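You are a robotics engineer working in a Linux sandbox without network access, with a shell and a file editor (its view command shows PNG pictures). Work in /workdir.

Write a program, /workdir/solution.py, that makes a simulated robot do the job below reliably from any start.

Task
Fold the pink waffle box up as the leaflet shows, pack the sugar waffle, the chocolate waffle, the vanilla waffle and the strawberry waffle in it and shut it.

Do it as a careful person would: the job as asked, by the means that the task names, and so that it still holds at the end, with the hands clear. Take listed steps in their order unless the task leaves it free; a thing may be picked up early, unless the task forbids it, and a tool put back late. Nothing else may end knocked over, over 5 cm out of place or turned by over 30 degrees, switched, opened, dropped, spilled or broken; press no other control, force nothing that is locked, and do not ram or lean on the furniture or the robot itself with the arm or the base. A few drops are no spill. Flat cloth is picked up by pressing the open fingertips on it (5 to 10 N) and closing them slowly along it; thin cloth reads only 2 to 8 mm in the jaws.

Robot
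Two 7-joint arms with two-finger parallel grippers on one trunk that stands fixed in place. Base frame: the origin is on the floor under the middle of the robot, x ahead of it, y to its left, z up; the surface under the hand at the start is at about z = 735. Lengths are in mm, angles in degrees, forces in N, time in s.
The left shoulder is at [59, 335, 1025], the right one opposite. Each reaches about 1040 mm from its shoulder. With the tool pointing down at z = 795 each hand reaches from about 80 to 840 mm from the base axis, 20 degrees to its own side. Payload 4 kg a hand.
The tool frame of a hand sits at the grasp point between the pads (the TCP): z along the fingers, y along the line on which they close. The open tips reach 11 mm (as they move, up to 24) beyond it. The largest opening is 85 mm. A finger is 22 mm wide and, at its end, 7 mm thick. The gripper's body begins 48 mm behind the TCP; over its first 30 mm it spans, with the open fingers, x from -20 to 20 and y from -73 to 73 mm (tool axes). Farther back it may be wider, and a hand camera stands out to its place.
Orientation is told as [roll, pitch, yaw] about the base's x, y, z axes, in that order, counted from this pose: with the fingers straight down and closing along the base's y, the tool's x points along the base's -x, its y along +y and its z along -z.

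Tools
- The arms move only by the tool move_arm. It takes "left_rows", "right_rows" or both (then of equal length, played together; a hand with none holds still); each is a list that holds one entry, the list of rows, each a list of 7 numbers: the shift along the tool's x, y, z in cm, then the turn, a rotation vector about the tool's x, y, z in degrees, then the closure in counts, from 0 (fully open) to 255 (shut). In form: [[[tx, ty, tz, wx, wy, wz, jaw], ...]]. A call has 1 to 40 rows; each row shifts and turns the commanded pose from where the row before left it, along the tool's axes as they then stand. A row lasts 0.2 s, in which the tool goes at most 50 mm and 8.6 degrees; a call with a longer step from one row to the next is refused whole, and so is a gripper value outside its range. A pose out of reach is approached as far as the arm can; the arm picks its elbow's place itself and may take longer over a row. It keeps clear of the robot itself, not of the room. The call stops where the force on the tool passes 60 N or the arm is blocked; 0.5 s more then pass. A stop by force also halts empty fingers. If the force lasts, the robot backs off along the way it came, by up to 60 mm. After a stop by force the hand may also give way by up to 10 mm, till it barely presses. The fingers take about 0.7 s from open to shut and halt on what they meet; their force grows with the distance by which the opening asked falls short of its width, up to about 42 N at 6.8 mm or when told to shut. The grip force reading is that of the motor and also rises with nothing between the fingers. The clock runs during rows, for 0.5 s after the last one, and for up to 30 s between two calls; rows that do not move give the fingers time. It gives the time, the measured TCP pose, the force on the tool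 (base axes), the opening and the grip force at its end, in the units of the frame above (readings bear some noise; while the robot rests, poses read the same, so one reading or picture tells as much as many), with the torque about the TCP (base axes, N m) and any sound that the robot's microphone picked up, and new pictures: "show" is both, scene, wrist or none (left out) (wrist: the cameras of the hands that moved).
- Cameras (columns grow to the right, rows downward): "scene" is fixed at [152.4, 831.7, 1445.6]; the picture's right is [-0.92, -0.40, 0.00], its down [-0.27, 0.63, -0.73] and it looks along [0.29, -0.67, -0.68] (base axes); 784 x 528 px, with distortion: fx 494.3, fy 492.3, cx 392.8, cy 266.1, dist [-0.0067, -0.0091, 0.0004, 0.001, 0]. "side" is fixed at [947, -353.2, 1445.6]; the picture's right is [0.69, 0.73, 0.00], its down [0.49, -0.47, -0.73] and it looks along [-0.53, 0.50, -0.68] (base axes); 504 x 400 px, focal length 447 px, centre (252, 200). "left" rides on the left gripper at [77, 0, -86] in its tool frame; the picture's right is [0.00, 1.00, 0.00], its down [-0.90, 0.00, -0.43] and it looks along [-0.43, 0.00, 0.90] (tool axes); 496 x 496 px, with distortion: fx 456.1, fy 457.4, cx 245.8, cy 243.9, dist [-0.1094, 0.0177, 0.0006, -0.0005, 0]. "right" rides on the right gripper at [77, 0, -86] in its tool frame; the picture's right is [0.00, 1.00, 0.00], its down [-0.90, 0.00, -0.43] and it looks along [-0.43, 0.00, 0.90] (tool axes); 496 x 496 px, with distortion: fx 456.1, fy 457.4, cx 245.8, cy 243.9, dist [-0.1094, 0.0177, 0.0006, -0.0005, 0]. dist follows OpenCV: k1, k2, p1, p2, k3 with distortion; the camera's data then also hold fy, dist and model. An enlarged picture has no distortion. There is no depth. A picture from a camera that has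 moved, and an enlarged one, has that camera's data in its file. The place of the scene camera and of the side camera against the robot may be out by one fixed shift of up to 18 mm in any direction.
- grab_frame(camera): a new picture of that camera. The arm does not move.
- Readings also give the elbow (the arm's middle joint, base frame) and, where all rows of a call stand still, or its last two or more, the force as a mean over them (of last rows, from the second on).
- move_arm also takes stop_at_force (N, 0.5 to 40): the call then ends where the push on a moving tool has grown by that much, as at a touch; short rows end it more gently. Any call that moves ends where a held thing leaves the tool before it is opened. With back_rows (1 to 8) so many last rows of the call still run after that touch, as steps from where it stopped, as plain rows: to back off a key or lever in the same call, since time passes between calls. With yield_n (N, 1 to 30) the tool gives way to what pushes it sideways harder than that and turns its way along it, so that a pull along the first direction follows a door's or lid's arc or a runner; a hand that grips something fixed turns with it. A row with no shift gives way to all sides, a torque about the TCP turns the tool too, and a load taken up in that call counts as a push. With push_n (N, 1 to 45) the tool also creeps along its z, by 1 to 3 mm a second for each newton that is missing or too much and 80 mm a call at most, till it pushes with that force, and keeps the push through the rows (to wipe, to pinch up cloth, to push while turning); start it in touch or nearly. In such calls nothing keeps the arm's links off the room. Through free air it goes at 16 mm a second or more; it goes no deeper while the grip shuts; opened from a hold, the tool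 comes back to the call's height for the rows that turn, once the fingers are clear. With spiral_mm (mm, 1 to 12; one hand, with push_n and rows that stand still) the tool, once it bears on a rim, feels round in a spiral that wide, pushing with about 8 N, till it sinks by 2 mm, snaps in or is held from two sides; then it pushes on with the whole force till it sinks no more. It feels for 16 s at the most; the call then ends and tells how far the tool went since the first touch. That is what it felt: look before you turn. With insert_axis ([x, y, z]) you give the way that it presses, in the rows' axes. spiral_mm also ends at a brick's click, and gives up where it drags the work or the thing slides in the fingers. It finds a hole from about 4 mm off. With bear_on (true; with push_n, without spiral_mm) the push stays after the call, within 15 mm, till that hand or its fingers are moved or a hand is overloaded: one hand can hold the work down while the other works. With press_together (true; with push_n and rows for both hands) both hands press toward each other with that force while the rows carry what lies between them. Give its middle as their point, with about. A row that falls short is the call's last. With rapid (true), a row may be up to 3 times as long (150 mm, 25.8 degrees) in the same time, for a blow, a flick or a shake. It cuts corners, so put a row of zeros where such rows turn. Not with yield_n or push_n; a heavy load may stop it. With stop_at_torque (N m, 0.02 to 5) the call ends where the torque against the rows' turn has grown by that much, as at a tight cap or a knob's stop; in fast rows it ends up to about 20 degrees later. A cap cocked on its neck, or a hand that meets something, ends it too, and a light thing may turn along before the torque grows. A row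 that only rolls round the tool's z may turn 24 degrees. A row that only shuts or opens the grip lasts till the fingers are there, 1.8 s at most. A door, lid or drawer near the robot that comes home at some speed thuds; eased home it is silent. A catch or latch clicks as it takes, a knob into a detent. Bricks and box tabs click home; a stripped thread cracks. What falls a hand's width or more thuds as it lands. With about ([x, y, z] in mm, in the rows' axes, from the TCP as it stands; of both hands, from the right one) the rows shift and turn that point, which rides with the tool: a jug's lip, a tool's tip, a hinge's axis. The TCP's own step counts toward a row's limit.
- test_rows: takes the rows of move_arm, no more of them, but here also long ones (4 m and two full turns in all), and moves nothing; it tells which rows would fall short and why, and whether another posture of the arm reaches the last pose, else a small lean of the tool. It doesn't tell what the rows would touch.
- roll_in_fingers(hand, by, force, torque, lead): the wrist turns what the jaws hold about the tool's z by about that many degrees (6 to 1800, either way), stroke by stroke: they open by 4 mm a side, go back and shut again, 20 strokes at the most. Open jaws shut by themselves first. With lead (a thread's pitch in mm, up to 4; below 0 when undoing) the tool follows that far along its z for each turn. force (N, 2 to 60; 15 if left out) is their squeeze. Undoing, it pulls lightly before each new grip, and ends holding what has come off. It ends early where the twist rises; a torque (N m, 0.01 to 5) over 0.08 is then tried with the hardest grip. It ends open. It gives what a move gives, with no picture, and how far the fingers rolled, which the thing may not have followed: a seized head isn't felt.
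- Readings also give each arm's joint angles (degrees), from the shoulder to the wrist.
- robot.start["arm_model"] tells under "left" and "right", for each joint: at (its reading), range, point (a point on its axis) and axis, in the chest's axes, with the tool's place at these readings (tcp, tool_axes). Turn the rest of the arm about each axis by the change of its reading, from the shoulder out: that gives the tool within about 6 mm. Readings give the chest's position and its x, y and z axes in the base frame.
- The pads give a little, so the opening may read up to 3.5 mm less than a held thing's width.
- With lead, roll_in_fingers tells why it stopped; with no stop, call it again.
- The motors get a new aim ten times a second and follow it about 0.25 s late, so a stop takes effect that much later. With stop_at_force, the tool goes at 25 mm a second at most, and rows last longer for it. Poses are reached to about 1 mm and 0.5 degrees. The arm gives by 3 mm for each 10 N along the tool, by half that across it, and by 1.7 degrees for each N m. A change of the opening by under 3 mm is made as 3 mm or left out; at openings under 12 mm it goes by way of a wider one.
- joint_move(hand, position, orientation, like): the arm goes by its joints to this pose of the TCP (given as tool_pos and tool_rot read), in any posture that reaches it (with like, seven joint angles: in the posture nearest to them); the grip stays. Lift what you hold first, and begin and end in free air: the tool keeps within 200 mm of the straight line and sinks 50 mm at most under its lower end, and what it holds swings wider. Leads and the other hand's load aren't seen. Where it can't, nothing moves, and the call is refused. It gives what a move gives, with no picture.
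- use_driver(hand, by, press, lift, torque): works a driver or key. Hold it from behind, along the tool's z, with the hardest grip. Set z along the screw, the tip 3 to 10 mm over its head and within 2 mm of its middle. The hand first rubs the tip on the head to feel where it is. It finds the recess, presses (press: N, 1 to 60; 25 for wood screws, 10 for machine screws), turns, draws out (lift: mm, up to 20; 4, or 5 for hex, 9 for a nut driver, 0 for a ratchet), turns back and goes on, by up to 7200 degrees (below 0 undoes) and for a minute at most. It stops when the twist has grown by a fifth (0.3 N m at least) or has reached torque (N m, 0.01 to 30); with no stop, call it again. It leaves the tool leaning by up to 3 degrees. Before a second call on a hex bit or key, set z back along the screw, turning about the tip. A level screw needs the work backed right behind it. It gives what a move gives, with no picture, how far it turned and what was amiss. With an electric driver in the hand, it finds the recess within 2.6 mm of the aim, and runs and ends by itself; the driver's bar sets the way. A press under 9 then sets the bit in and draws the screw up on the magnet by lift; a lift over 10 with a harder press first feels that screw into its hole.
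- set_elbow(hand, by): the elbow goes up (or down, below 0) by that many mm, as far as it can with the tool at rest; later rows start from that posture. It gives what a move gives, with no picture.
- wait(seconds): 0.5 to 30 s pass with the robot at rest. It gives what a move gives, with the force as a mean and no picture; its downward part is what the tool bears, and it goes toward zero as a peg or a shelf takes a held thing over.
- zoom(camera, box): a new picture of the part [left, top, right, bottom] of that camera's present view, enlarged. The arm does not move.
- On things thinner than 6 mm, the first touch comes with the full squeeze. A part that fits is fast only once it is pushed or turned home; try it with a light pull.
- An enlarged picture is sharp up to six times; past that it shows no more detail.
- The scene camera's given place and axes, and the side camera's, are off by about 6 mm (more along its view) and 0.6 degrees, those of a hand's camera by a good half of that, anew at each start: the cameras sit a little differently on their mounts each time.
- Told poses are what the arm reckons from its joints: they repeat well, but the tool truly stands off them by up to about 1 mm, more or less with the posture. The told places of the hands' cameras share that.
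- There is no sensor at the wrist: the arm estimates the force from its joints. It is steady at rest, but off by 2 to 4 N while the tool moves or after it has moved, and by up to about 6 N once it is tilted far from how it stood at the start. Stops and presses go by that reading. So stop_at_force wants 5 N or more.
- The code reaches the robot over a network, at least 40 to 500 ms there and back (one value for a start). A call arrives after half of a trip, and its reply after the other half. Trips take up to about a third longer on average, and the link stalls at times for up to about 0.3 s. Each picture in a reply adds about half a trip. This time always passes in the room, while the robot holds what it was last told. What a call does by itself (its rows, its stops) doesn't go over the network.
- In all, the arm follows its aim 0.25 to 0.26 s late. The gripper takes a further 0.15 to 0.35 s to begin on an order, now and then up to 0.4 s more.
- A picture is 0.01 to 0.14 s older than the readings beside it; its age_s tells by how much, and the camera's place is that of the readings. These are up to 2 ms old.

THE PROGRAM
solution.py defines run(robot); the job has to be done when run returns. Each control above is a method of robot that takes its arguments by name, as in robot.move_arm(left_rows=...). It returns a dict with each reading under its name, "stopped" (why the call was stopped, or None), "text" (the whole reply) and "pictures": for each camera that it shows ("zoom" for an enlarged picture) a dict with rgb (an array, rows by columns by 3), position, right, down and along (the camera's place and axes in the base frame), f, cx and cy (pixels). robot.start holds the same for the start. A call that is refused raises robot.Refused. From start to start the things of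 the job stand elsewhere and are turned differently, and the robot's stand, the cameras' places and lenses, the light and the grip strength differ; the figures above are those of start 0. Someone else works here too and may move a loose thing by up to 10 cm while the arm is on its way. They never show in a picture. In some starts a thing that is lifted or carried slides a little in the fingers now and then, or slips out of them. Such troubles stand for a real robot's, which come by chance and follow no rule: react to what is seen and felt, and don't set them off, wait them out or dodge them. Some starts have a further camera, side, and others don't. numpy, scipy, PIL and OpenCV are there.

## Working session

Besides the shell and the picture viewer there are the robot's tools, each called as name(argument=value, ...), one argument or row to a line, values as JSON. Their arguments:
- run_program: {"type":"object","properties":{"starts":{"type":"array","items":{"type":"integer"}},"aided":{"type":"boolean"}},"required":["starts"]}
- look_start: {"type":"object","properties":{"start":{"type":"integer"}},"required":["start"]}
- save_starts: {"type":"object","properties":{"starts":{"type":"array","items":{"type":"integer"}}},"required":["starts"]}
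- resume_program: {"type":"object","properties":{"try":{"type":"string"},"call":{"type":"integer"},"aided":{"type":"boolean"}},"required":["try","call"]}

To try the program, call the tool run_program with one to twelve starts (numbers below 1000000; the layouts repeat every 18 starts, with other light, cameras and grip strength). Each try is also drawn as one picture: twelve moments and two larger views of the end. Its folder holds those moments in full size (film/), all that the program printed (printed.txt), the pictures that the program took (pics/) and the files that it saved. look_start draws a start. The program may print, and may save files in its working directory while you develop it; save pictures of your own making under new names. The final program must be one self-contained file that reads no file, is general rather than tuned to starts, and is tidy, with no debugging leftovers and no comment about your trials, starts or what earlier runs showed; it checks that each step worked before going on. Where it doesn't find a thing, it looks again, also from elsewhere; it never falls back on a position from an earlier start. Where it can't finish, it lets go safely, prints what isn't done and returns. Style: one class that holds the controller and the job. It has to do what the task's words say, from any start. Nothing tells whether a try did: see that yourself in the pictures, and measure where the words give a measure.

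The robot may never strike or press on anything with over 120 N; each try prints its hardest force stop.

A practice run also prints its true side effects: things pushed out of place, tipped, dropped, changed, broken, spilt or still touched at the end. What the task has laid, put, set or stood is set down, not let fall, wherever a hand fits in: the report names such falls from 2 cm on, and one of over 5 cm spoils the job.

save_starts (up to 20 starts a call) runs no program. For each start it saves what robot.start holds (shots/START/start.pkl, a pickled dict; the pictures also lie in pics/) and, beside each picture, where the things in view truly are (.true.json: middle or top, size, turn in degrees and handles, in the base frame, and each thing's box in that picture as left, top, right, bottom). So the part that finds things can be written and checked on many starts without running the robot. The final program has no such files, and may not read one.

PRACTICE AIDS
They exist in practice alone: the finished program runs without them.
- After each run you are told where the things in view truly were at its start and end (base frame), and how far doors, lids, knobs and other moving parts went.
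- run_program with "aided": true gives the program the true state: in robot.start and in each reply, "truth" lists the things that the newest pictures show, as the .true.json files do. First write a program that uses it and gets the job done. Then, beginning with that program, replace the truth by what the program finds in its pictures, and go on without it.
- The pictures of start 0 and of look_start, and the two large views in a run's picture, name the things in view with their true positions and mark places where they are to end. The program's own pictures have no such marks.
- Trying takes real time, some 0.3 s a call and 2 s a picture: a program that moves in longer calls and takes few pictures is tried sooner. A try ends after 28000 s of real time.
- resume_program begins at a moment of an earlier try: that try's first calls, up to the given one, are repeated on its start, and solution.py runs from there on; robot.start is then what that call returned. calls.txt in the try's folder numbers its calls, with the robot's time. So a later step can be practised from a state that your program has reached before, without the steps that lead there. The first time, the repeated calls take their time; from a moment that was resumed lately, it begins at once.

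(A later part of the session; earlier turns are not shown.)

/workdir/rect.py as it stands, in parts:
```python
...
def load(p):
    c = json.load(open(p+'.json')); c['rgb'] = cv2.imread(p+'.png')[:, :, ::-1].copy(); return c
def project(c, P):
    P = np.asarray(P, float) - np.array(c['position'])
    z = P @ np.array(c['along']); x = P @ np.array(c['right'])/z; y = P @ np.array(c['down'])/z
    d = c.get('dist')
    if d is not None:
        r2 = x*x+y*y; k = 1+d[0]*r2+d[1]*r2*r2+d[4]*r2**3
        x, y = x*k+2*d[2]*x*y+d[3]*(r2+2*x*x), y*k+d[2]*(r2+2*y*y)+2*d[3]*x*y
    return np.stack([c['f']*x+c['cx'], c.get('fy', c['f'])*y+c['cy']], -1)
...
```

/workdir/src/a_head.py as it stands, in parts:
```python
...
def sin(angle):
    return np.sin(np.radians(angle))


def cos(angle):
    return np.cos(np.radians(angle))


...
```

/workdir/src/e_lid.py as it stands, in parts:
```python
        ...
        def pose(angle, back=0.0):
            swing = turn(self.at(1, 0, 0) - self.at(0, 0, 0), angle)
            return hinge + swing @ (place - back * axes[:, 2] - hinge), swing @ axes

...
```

View /workdir/view/leaf.png

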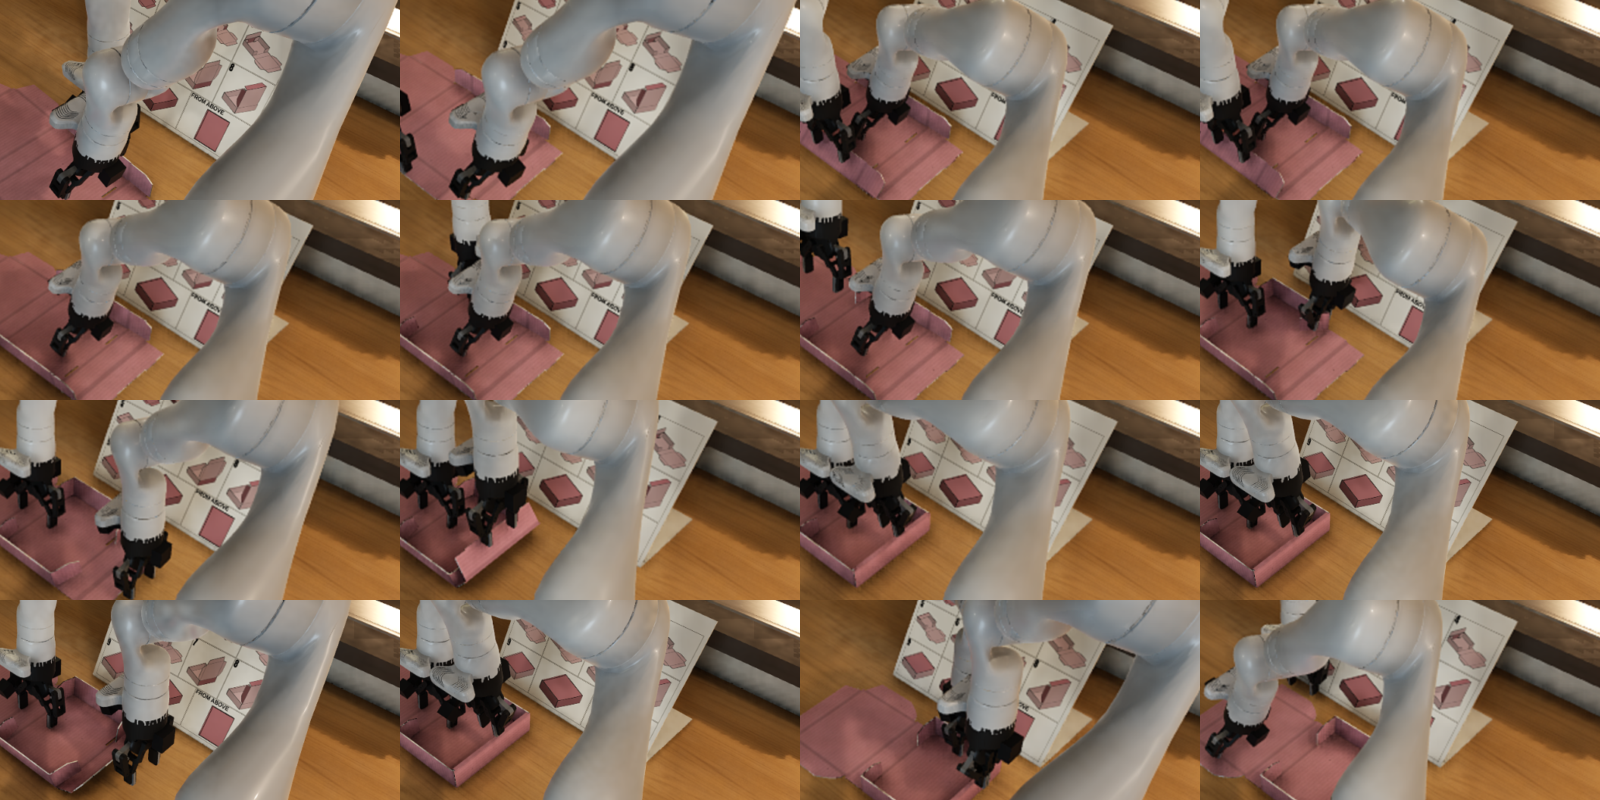

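```bash
cd /workdir; cat > lay.py <<'E'
import json,glob,pickle,numpy as np
def truth(k):
    T={}
    for f in glob.glob(f'shots/{k}/pics/*.true.json'):
        for t in json.load(open(f))['things']: T[t['name']]=t
    return T
if __name__=='__main__':
  for k in range(18):
    T=truth(k); s=pickle.load(open(f'shots/{k}/start.pkl','rb'))
    f=lambda n:(T[n]['centre'][:2]+[T[n]['yaw']]) if n in T else None
    print(k,'box',f('pink waffle box'),T['pink waffle box']['foot_top_z'],'tray',f('waffle tray'),'leaf',f('waffle box leaflet'),list(s['pictures']),np.round(s['pictures']['scene']['position']).astype(int),[n for n in T if 'waffle' not in n])
E
python3 lay.py; python3 -c "
import pickle
s=pickle.load(open('/workdir/shots/3/start.pkl','rb'))
print(s.keys()); print({k:v for k,v in s['pictures']['left'].items() if k!='rgb'}); print({k:v for k,v in s['pictures']['scene'].items() if k!='rgb'})"
```

```text
0 box [414.0, 246.0, -14.0] [735.0, 737.0] tray [472.0, -164.0, -130.0] leaf None ['scene', 'right', 'left', 'side'] [ 152  832 1446] []
1 box [380.0, 149.0, -6.0] [735.0, 737.0] tray [403.0, -219.0, 43.0] leaf [738.0, 118.0, -92.0] ['scene', 'right', 'left', 'side'] [ -28 -375 1554] []
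2 box [400.0, 254.0, 9.0] [735.0, 737.0] tray [483.0, -174.0, 66.0] leaf [783.0, 182.0, -90.0] ['scene', 'right', 'left', 'side'] [  67  846 1433] []
3 box [447.0, 351.0, 9.0] [735.0, 737.0] tray [395.0, -54.0, 82.0] leaf [792.0, 295.0, -91.0] ['scene', 'right', 'left', 'side'] [  59  985 1394] []
4 box [415.0, 73.0, -7.0] [735.0, 737.0] tray None leaf None ['scene', 'right', 'left', 'side'] [ 294  697 1466] []
5 box [349.0, 253.0, -7.0] [735.0, 737.0] tray [372.0, -182.0, -36.0] leaf [739.0, 102.0, -87.0] ['scene', 'right', 'left', 'side'] [ 914 -207 1539] []
6 box [450.0, 194.0, -23.0] [735.0, 737.0] tray [534.0, -138.0, 20.0] leaf None ['scene', 'right', 'left', 'side'] [ -51 -346 1391] []
7 box [417.0, 227.0, 9.0] [735.0, 737.0] tray [454.0, -189.0, 72.0] leaf [795.0, 197.0, -77.0] ['scene', 'right', 'left', 'side'] [ 865  670 1547] []
8 box [407.0, 234.0, -18.0] [735.0, 737.0] tray [481.0, -153.0, -135.0] leaf None ['scene', 'right', 'left', 'side'] [-165 -325 1425] []
9 box [389.0, 276.0, -5.0] [735.0, 737.0] tray [419.0, -135.0, -117.0] leaf [736.0, 289.0, -95.0] ['scene', 'right', 'left', 'side'] [  44  890 1351] []
10 box [434.0, 233.0, 28.0] [735.0, 737.0] tray [466.0, -122.0, 14.0] leaf None ['scene', 'right', 'left', 'side'] [  68 -405 1545] []
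11 box [405.0, 115.0, 18.0] [735.0, 737.0] tray None leaf [731.0, -22.0, -93.0] ['scene', 'right', 'left', 'side'] [ 974  350 1513] []
12 box [400.0, 214.0, -14.0] [735.0, 737.0] tray [452.0, -168.0, -18.0] leaf [794.0, 257.0, -83.0] ['scene', 'right', 'left', 'side'] [ 211  868 1411] []
13 box [428.0, 208.0, 12.0] [735.0, 737.0] tray [461.0, -128.0, -158.0] leaf [786.0, 79.0, -86.0] ['scene', 'right', 'left', 'side'] [ 194 -301 1644] []
14 box [424.0, 200.0, -26.0] [735.0, 737.0] tray [422.0, -172.0, -22.0] leaf None ['scene', 'right', 'left', 'side'] [ 193 -387 1644] []
15 box [418.0, 72.0, -7.0] [735.0, 737.0] tray [390.0, -299.0, 23.0] leaf None ['scene', 'right', 'left', 'side'] [ 288  730 1408] []
16 box [450.0, 180.0, -34.0] [735.0, 737.0] tray [478.0, -165.0, 101.0] leaf None ['scene', 'right', 'left', 'side'] [  -4 1066 1556] []
17 box [367.0, 151.0, -17.0] [735.0, 737.0] tray [387.0, -210.0, -123.0] leaf [735.0, 184.0, -79.0] ['scene', 'right', 'left', 'side'] [1076  -15 1441] []
dict_keys(['stopped', 'text', 'clock', 'left_tool_pos', 'left_tool_rot', 'left_wrist_force', 'left_torque', 'left_width', 'left_gripper_force', 'left_joint angles', 'left_elbow', 'right_tool_pos', 'right_tool_rot', 'right_wrist_force', 'right_torque', 'right_width', 'right_gripper_force', 'right_joint angles', 'right_elbow', 'chest position', 'chest axes', 'pictures', 'arm_model'])
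{'position': array([ 432.1,  367.9, 1107.4]), 'right': array([0.001 , 1.    , 0.0019]), 'down': array([ 0.9011, -0.0018,  0.4336]), 'along': array([ 0.4336,  0.0012, -0.9011]), 'f': 456.1, 'cx': 245.8, 'cy': 243.9, 'fy': 457.4, 'dist': array([-0.1094,  0.0177,  0.0006, -0.0005,  0.    ]), 'model': 'radial', 'age_s': 0.113}
{'position': array([  58.6,  984.6, 1393.8]), 'right': array([-0.9113, -0.4117,  0.    ]), 'down': array([-0.2578,  0.5706, -0.7797]), 'along': array([ 0.321 , -0.7106, -0.6262]), 'f': 514.2, 'cx': 392.8, 'cy': 266.1, 'fy': 512.2, 'dist': array([-0.0067, -0.0091,  0.0004,  0.001 ,  0.    ]), 'model': 'radial', 'age_s': 0.127}
```

View /workdir/view/scenes0.png

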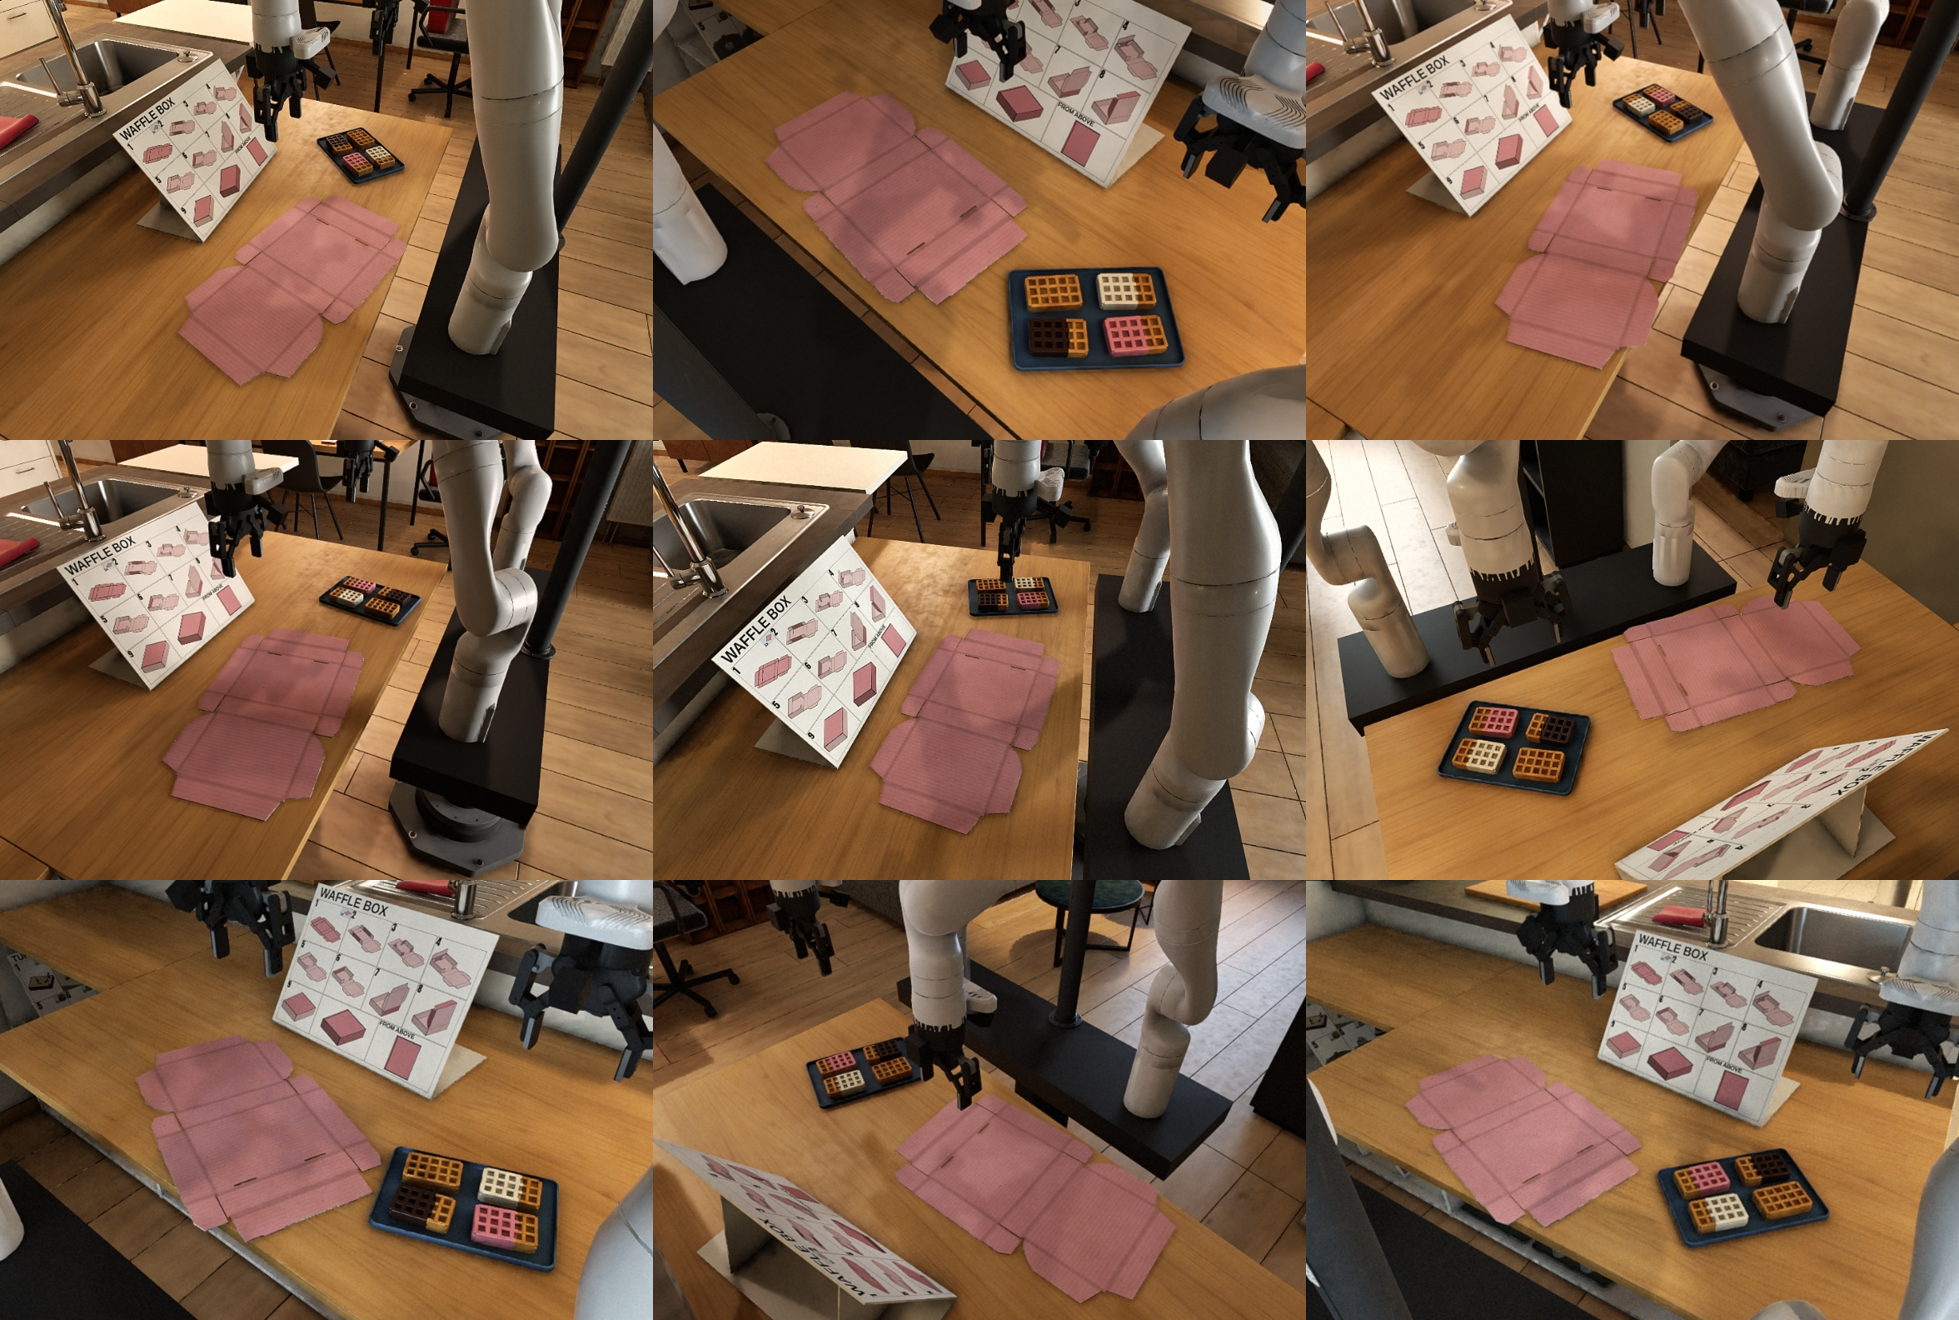

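View /workdir/view/scenes1.png

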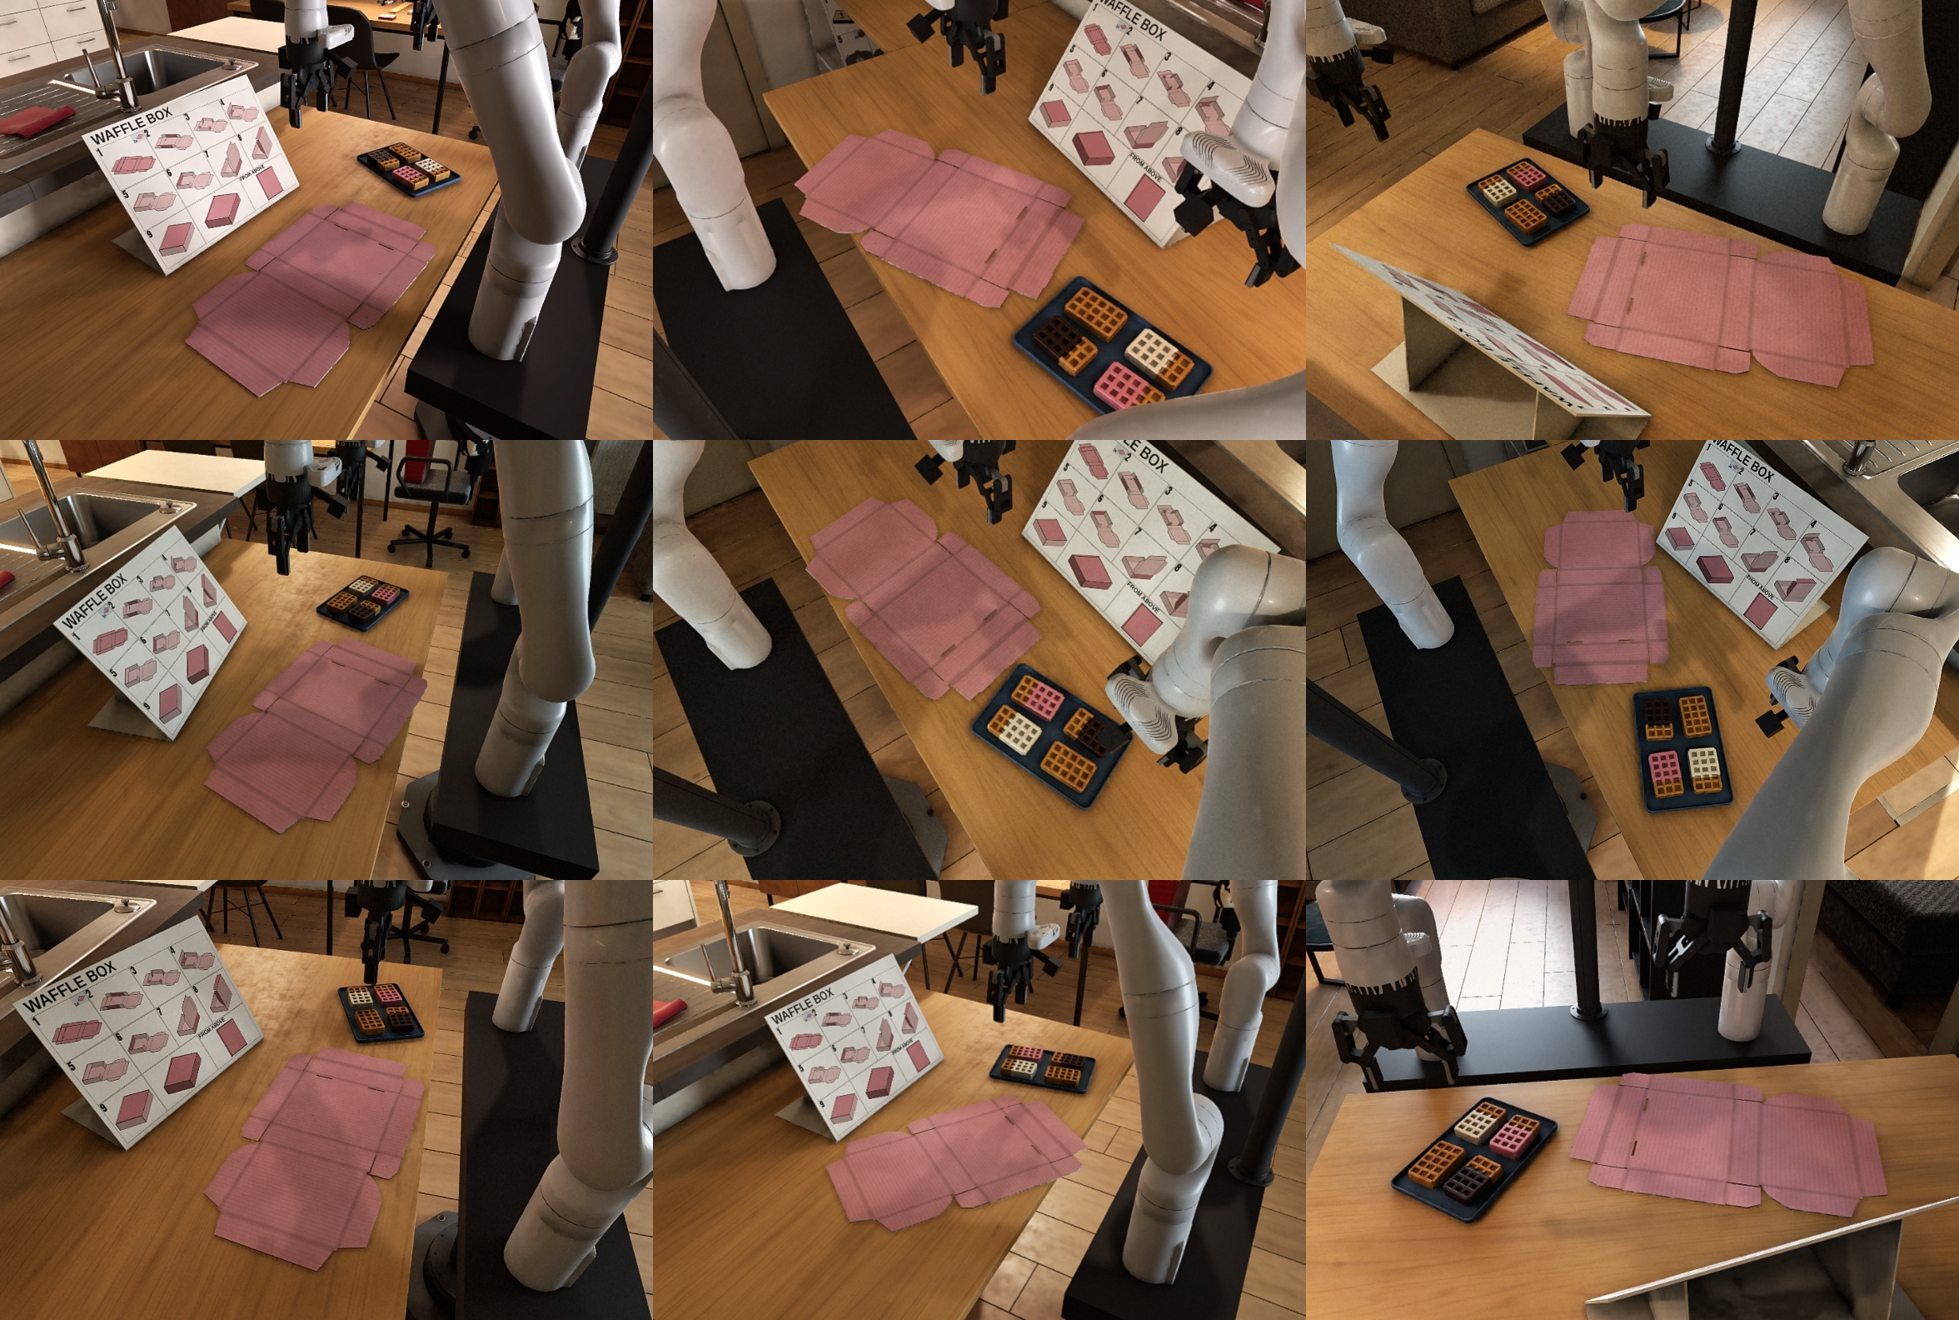

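```bash
cd /workdir; python3 -c "
import cv2,numpy as np
rows=[]
for h in ('left','right'):
    rows.append(np.hstack([cv2.imread(f'shots/{k}/pics/000_{h}.png') for k in (3,9,16,17)]))
cv2.imwrite('view/a.png',np.vstack(rows))
import pickle
s=pickle.load(open('shots/3/start.pkl','rb'))
print(s['arm_model']['left']['range'])
"; ls runs/002_start8/pics runs/003_start8/pics | head -30
```

```text
[[-175.0, 175.0], [-126.0, 126.0], [-175.0, 175.0], [2.0, 145.0], [-175.0, 175.0], [-117.0, 117.0], [-175.0, 175.0]]
runs/002_start8/pics:
000_left.json
000_left.png
000_right.json
000_right.png
000_scene.json
000_scene.png
000_side.json
000_side.png
001_zoom.json
001_zoom.png
002_zoom.json
002_zoom.png
003_zoom.json
003_zoom.png
004_zoom.json
004_zoom.png
005_zoom.json
005_zoom.png

runs/003_start8/pics:
000_left.json
000_left.png
000_right.json
000_right.png
000_scene.json
000_scene.png
000_side.json
000_side.png
001_left.json
```

View /workdir/view/a.png

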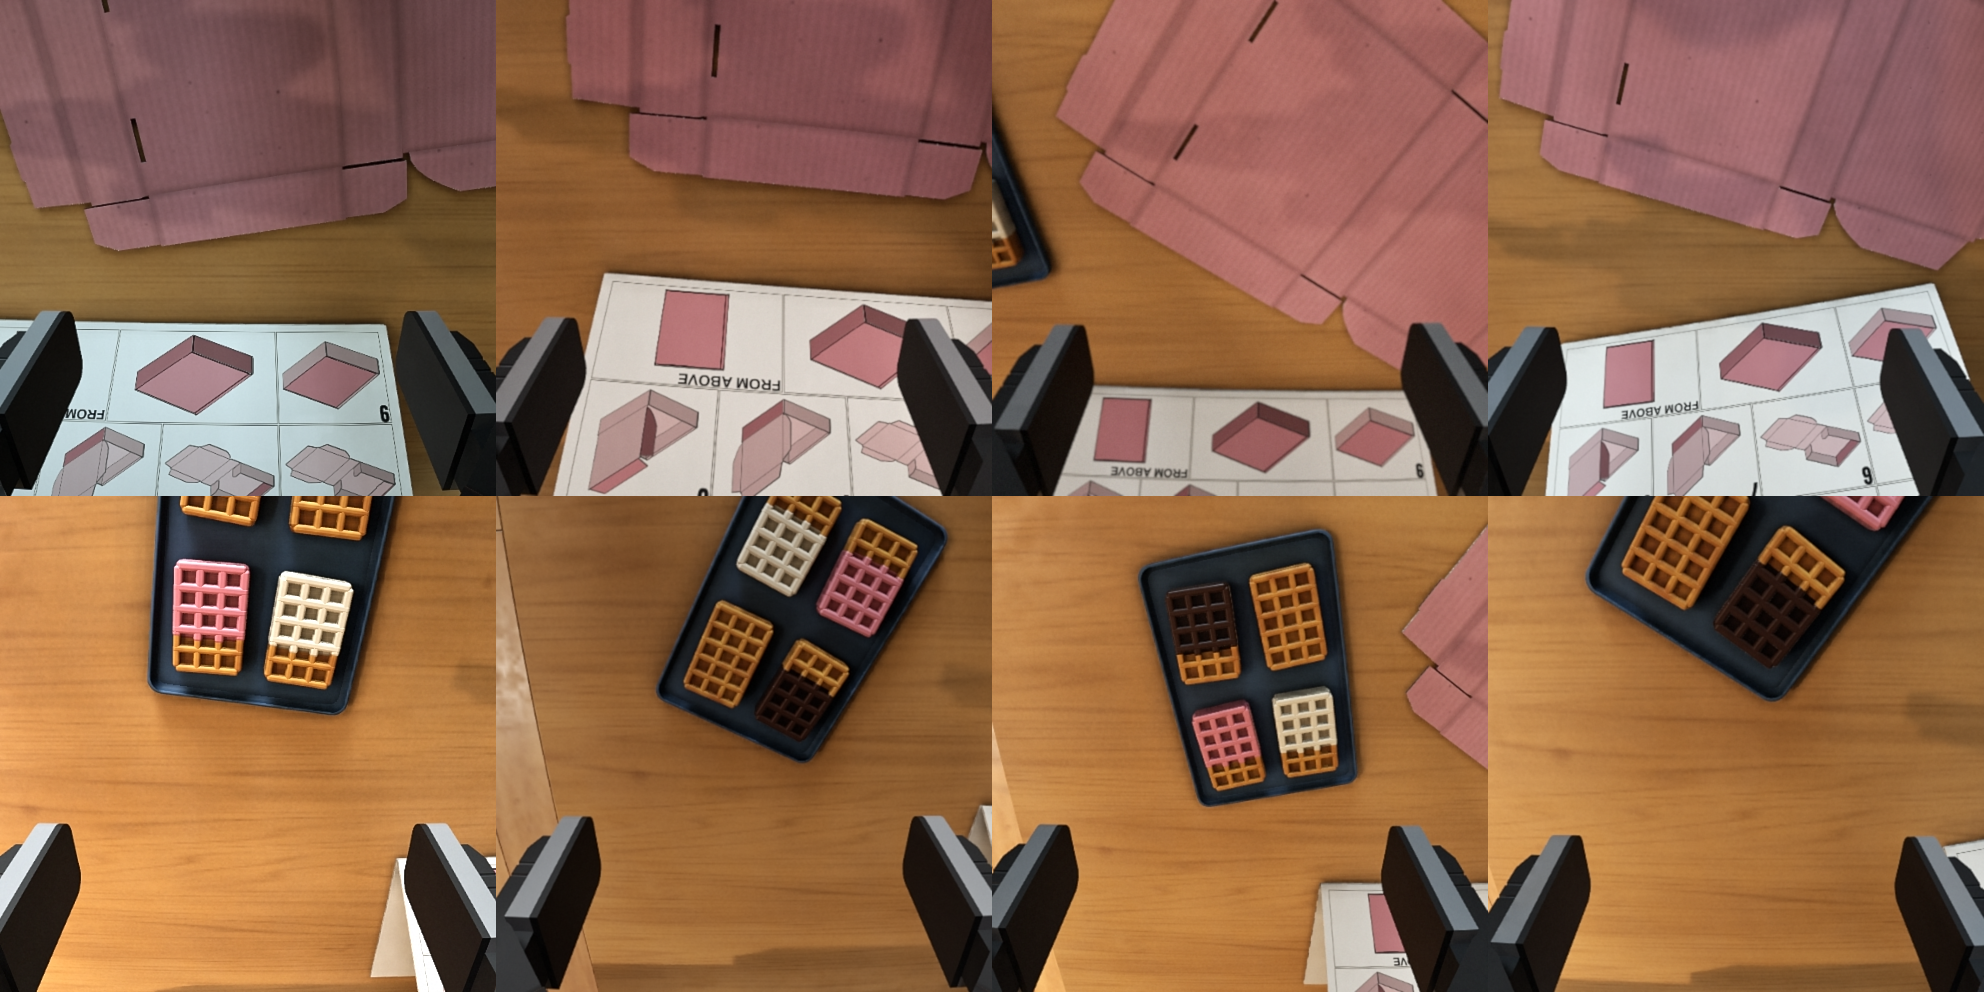

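```bash
cd /workdir; cat > col.py <<'E'
import pickle,numpy as np,cv2
from lay import truth
from rect import project
np.set_printoptions(precision=2,suppress=True,linewidth=200)
def R(a): a=np.radians(a); return np.array([[np.cos(a),-np.sin(a)],[np.sin(a),np.cos(a)]])
def samp(c,pose,pts,z):
    P=np.c_[pts@R(pose[2]).T+pose[:2],np.full(len(pts),z)]
    uv=np.round(project(c,P)).astype(int); h,w=c['rgb'].shape[:2]
    ok=(uv[:,0]>=0)&(uv[:,0]<w)&(uv[:,1]>=0)&(uv[:,1]<(h if w!=496 else 310))
    im=cv2.GaussianBlur(c['rgb'].astype(np.float32),(0,0),.8)+4
    p=im[uv[ok,1],uv[ok,0]]
    if len(p)<30: return None
    return np.c_[np.log(p[:,0]/p[:,1]),np.log(p[:,2]/p[:,1]),p[:,1]]
rng=np.random.default_rng(0)
for k in range(18):
    T=truth(k); s=pickle.load(open(f'shots/{k}/start.pkl','rb')); b=T['pink waffle box']; pose=np.array(b['centre'][:2]+[b['yaw']])
    for n,c in s['pictures'].items():
        if n=='side': continue
        a=samp(c,pose,rng.uniform([-85,-160],[85,300],(800,2)),737)
        w=samp(c,pose,np.r_[rng.uniform([170,-200],[195,300],(400,2)),rng.uniform([-30,-215],[150,-200],(200,2))],735)
        t=T.get('waffle tray'); y=None
        if t: y=samp(c,np.array(t['centre'][:2]+[t['yaw']]),np.r_[rng.uniform([-3,-110],[3,110],(200,2)),rng.uniform([-70,-5],[70,5],(200,2))],739) if n=='right' else None
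        f=lambda a:'-' if a is None else ' '.join(f'{np.percentile(a[:,i],10):.2f}/{np.median(a[:,i]):.2f}/{np.percentile(a[:,i],90):.2f}' for i in (0,1))+f' G{np.median(a[:,2]):.0f}'
        print(k,n[:2],'P',f(a),'| W',f(w),'| T',f(y))
E
python3 col.py
```

```text
0 sc P 0.42/0.45/0.50 -0.13/-0.11/-0.09 G117 | W 0.34/0.37/0.42 -0.70/-0.58/-0.40 G127 | T -
0 ri P - | W 0.37/0.39/0.40 -0.72/-0.69/-0.67 G102 | T -0.16/-0.11/0.18 -0.16/0.06/0.10 G35
0 le P 0.40/0.44/0.48 -0.11/-0.09/-0.07 G105 | W 0.35/0.38/0.40 -0.70/-0.66/-0.63 G105 | T -
1 sc P 0.45/0.47/0.49 -0.09/-0.07/-0.05 G95 | W 0.38/0.39/0.42 -0.68/-0.64/-0.47 G97 | T -
1 ri P - | W 0.30/0.31/0.33 -0.64/-0.62/-0.61 G141 | T -0.26/-0.22/-0.18 0.07/0.14/0.16 G42
1 le P 0.42/0.44/0.46 -0.06/-0.04/-0.02 G74 | W 0.35/0.37/0.40 -0.72/-0.66/-0.61 G74 | T -
2 sc P 0.44/0.49/0.52 -0.13/-0.10/-0.08 G106 | W 0.38/0.42/0.45 -0.71/-0.61/-0.11 G119 | T -
2 ri P - | W - | T -0.17/-0.11/0.05 -0.15/0.05/0.08 G47
2 le P 0.43/0.45/0.48 -0.10/-0.09/-0.07 G133 | W 0.35/0.39/0.42 -0.68/-0.62/-0.59 G129 | T -
3 sc P 0.48/0.51/0.55 -0.12/-0.07/-0.05 G82 | W 0.40/0.44/0.47 -0.70/-0.59/-0.14 G99 | T -
3 ri P - | W 0.36/0.38/0.39 -0.64/-0.61/-0.58 G130 | T -0.20/-0.14/-0.04 0.08/0.12/0.17 G46
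3 le P 0.33/0.35/0.39 -0.03/0.01/0.04 G82 | W 0.24/0.27/0.30 -0.63/-0.56/-0.52 G105 | T -
4 sc P 0.43/0.46/0.47 -0.06/-0.04/-0.03 G100 | W 0.33/0.36/0.39 -0.61/-0.52/-0.45 G110 | T -
4 ri P - | W - | T -
4 le P 0.46/0.48/0.50 -0.06/-0.04/-0.02 G101 | W 0.39/0.40/0.41 -0.61/-0.59/-0.57 G121 | T -
5 sc P 0.43/0.46/0.52 -0.16/-0.13/-0.10 G109 | W 0.36/0.40/0.45 -0.76/-0.69/-0.66 G112 | T -
5 ri P - | W 0.27/0.30/0.32 -0.64/-0.62/-0.59 G111 | T -0.24/-0.21/-0.16 0.06/0.10/0.13 G36
5 le P 0.42/0.45/0.48 -0.10/-0.09/-0.06 G107 | W 0.34/0.36/0.40 -0.69/-0.65/-0.61 G111 | T -
6 sc P 0.39/0.41/0.44 -0.04/-0.01/0.01 G105 | W 0.26/0.33/0.36 -0.62/-0.56/-0.08 G110 | T -
6 ri P - | W -0.34/0.33/0.53 -0.72/-0.26/0.35 G42 | T -0.26/-0.21/0.16 0.06/0.22/0.28 G35
6 le P 0.39/0.41/0.43 -0.02/0.01/0.02 G112 | W -0.24/0.33/0.35 -0.60/-0.54/0.25 G116 | T -
7 sc P 0.40/0.44/0.47 -0.06/-0.03/-0.02 G102 | W 0.32/0.39/0.42 -0.66/-0.61/-0.51 G96 | T -
7 ri P - | W - | T -0.10/-0.08/-0.00 0.02/0.09/0.10 G47
7 le P 0.39/0.41/0.45 -0.06/-0.04/-0.03 G122 | W 0.33/0.37/0.39 -0.63/-0.60/-0.56 G116 | T -
8 sc P 0.36/0.38/0.41 -0.04/-0.02/-0.00 G124 | W 0.27/0.30/0.33 -0.60/-0.53/-0.49 G130 | T -
8 ri P - | W - | T -0.19/-0.17/-0.13 0.09/0.12/0.15 G38
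8 le P 0.38/0.39/0.40 -0.03/-0.02/-0.00 G120 | W 0.31/0.33/0.35 -0.61/-0.58/-0.56 G119 | T -
9 sc P 0.46/0.48/0.53 -0.01/0.01/0.03 G92 | W 0.35/0.39/0.42 -0.57/-0.49/-0.42 G111 | T -
9 ri P - | W 0.38/0.39/0.40 -0.62/-0.61/-0.60 G92 | T -0.16/-0.10/0.24 -0.05/0.11/0.17 G27
9 le P 0.47/0.49/0.50 -0.02/0.00/0.02 G81 | W 0.40/0.42/0.43 -0.64/-0.61/-0.58 G89 | T -
10 sc P 0.46/0.49/0.52 -0.08/-0.06/-0.04 G107 | W 0.44/0.45/0.48 -0.69/-0.65/-0.23 G96 | T -
10 ri P - | W - | T -0.16/-0.11/0.50 -0.17/0.13/0.17 G35
10 le P 0.44/0.46/0.49 -0.07/-0.05/-0.03 G115 | W 0.40/0.41/0.43 -0.67/-0.63/-0.59 G103 | T -
11 sc P 0.42/0.45/0.49 -0.13/-0.11/-0.09 G115 | W 0.35/0.39/0.43 -0.72/-0.65/-0.50 G106 | T -
11 ri P - | W - | T -
11 le P 0.43/0.45/0.47 -0.14/-0.12/-0.11 G104 | W 0.37/0.38/0.41 -0.73/-0.69/-0.67 G100 | T -
12 sc P 0.44/0.45/0.50 -0.11/-0.06/-0.03 G84 | W 0.30/0.35/0.37 -0.64/-0.56/-0.48 G101 | T -
12 ri P - | W 0.35/0.36/0.40 -0.72/-0.66/-0.63 G103 | T -0.20/-0.15/-0.09 -0.01/0.05/0.09 G29
12 le P 0.42/0.45/0.49 -0.06/-0.03/-0.00 G84 | W 0.34/0.36/0.38 -0.65/-0.61/-0.58 G86 | T -
13 sc P 0.44/0.46/0.49 -0.12/-0.09/-0.07 G96 | W -0.07/0.40/0.43 -0.74/-0.68/0.10 G91 | T -
13 ri P - | W - | T -0.18/-0.14/-0.10 0.04/0.09/0.12 G36
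13 le P 0.49/0.51/0.52 -0.14/-0.13/-0.12 G82 | W 0.39/0.43/0.46 -0.78/-0.73/-0.66 G83 | T -
14 sc P 0.39/0.40/0.42 -0.02/0.00/0.03 G93 | W -0.02/0.33/0.36 -0.65/-0.60/0.06 G84 | T -
14 ri P - | W - | T -0.26/-0.22/-0.13 0.08/0.12/0.15 G27
14 le P 0.34/0.36/0.38 0.02/0.04/0.07 G87 | W -0.08/0.28/0.28 -0.56/-0.54/0.03 G81 | T -
15 sc P 0.45/0.48/0.50 -0.08/-0.06/-0.05 G94 | W 0.36/0.41/0.44 -0.66/-0.53/-0.14 G104 | T -
15 ri P - | W - | T -0.18/-0.12/-0.06 0.05/0.08/0.11 G27
15 le P 0.49/0.51/0.54 -0.10/-0.09/-0.08 G94 | W 0.43/0.45/0.47 -0.70/-0.68/-0.65 G92 | T -
16 sc P 0.41/0.43/0.45 -0.07/-0.06/-0.04 G114 | W 0.32/0.36/0.38 -0.59/-0.55/-0.43 G119 | T -
16 ri P - | W 0.35/0.40/0.42 -0.66/-0.64/-0.62 G110 | T -0.16/-0.11/-0.05 0.06/0.12/0.15 G42
16 le P 0.45/0.47/0.49 -0.08/-0.07/-0.05 G109 | W 0.39/0.41/0.43 -0.66/-0.62/-0.58 G103 | T -
17 sc P 0.40/0.41/0.46 -0.00/0.02/0.05 G106 | W 0.22/0.31/0.35 -0.51/-0.43/-0.25 G121 | T -
17 ri P - | W 0.35/0.39/0.42 -0.66/-0.62/-0.58 G92 | T -0.17/-0.13/0.06 0.00/0.13/0.16 G31
17 le P 0.37/0.39/0.42 0.02/0.04/0.06 G99 | W 0.06/0.32/0.33 -0.55/-0.53/-0.10 G102 | T -
```

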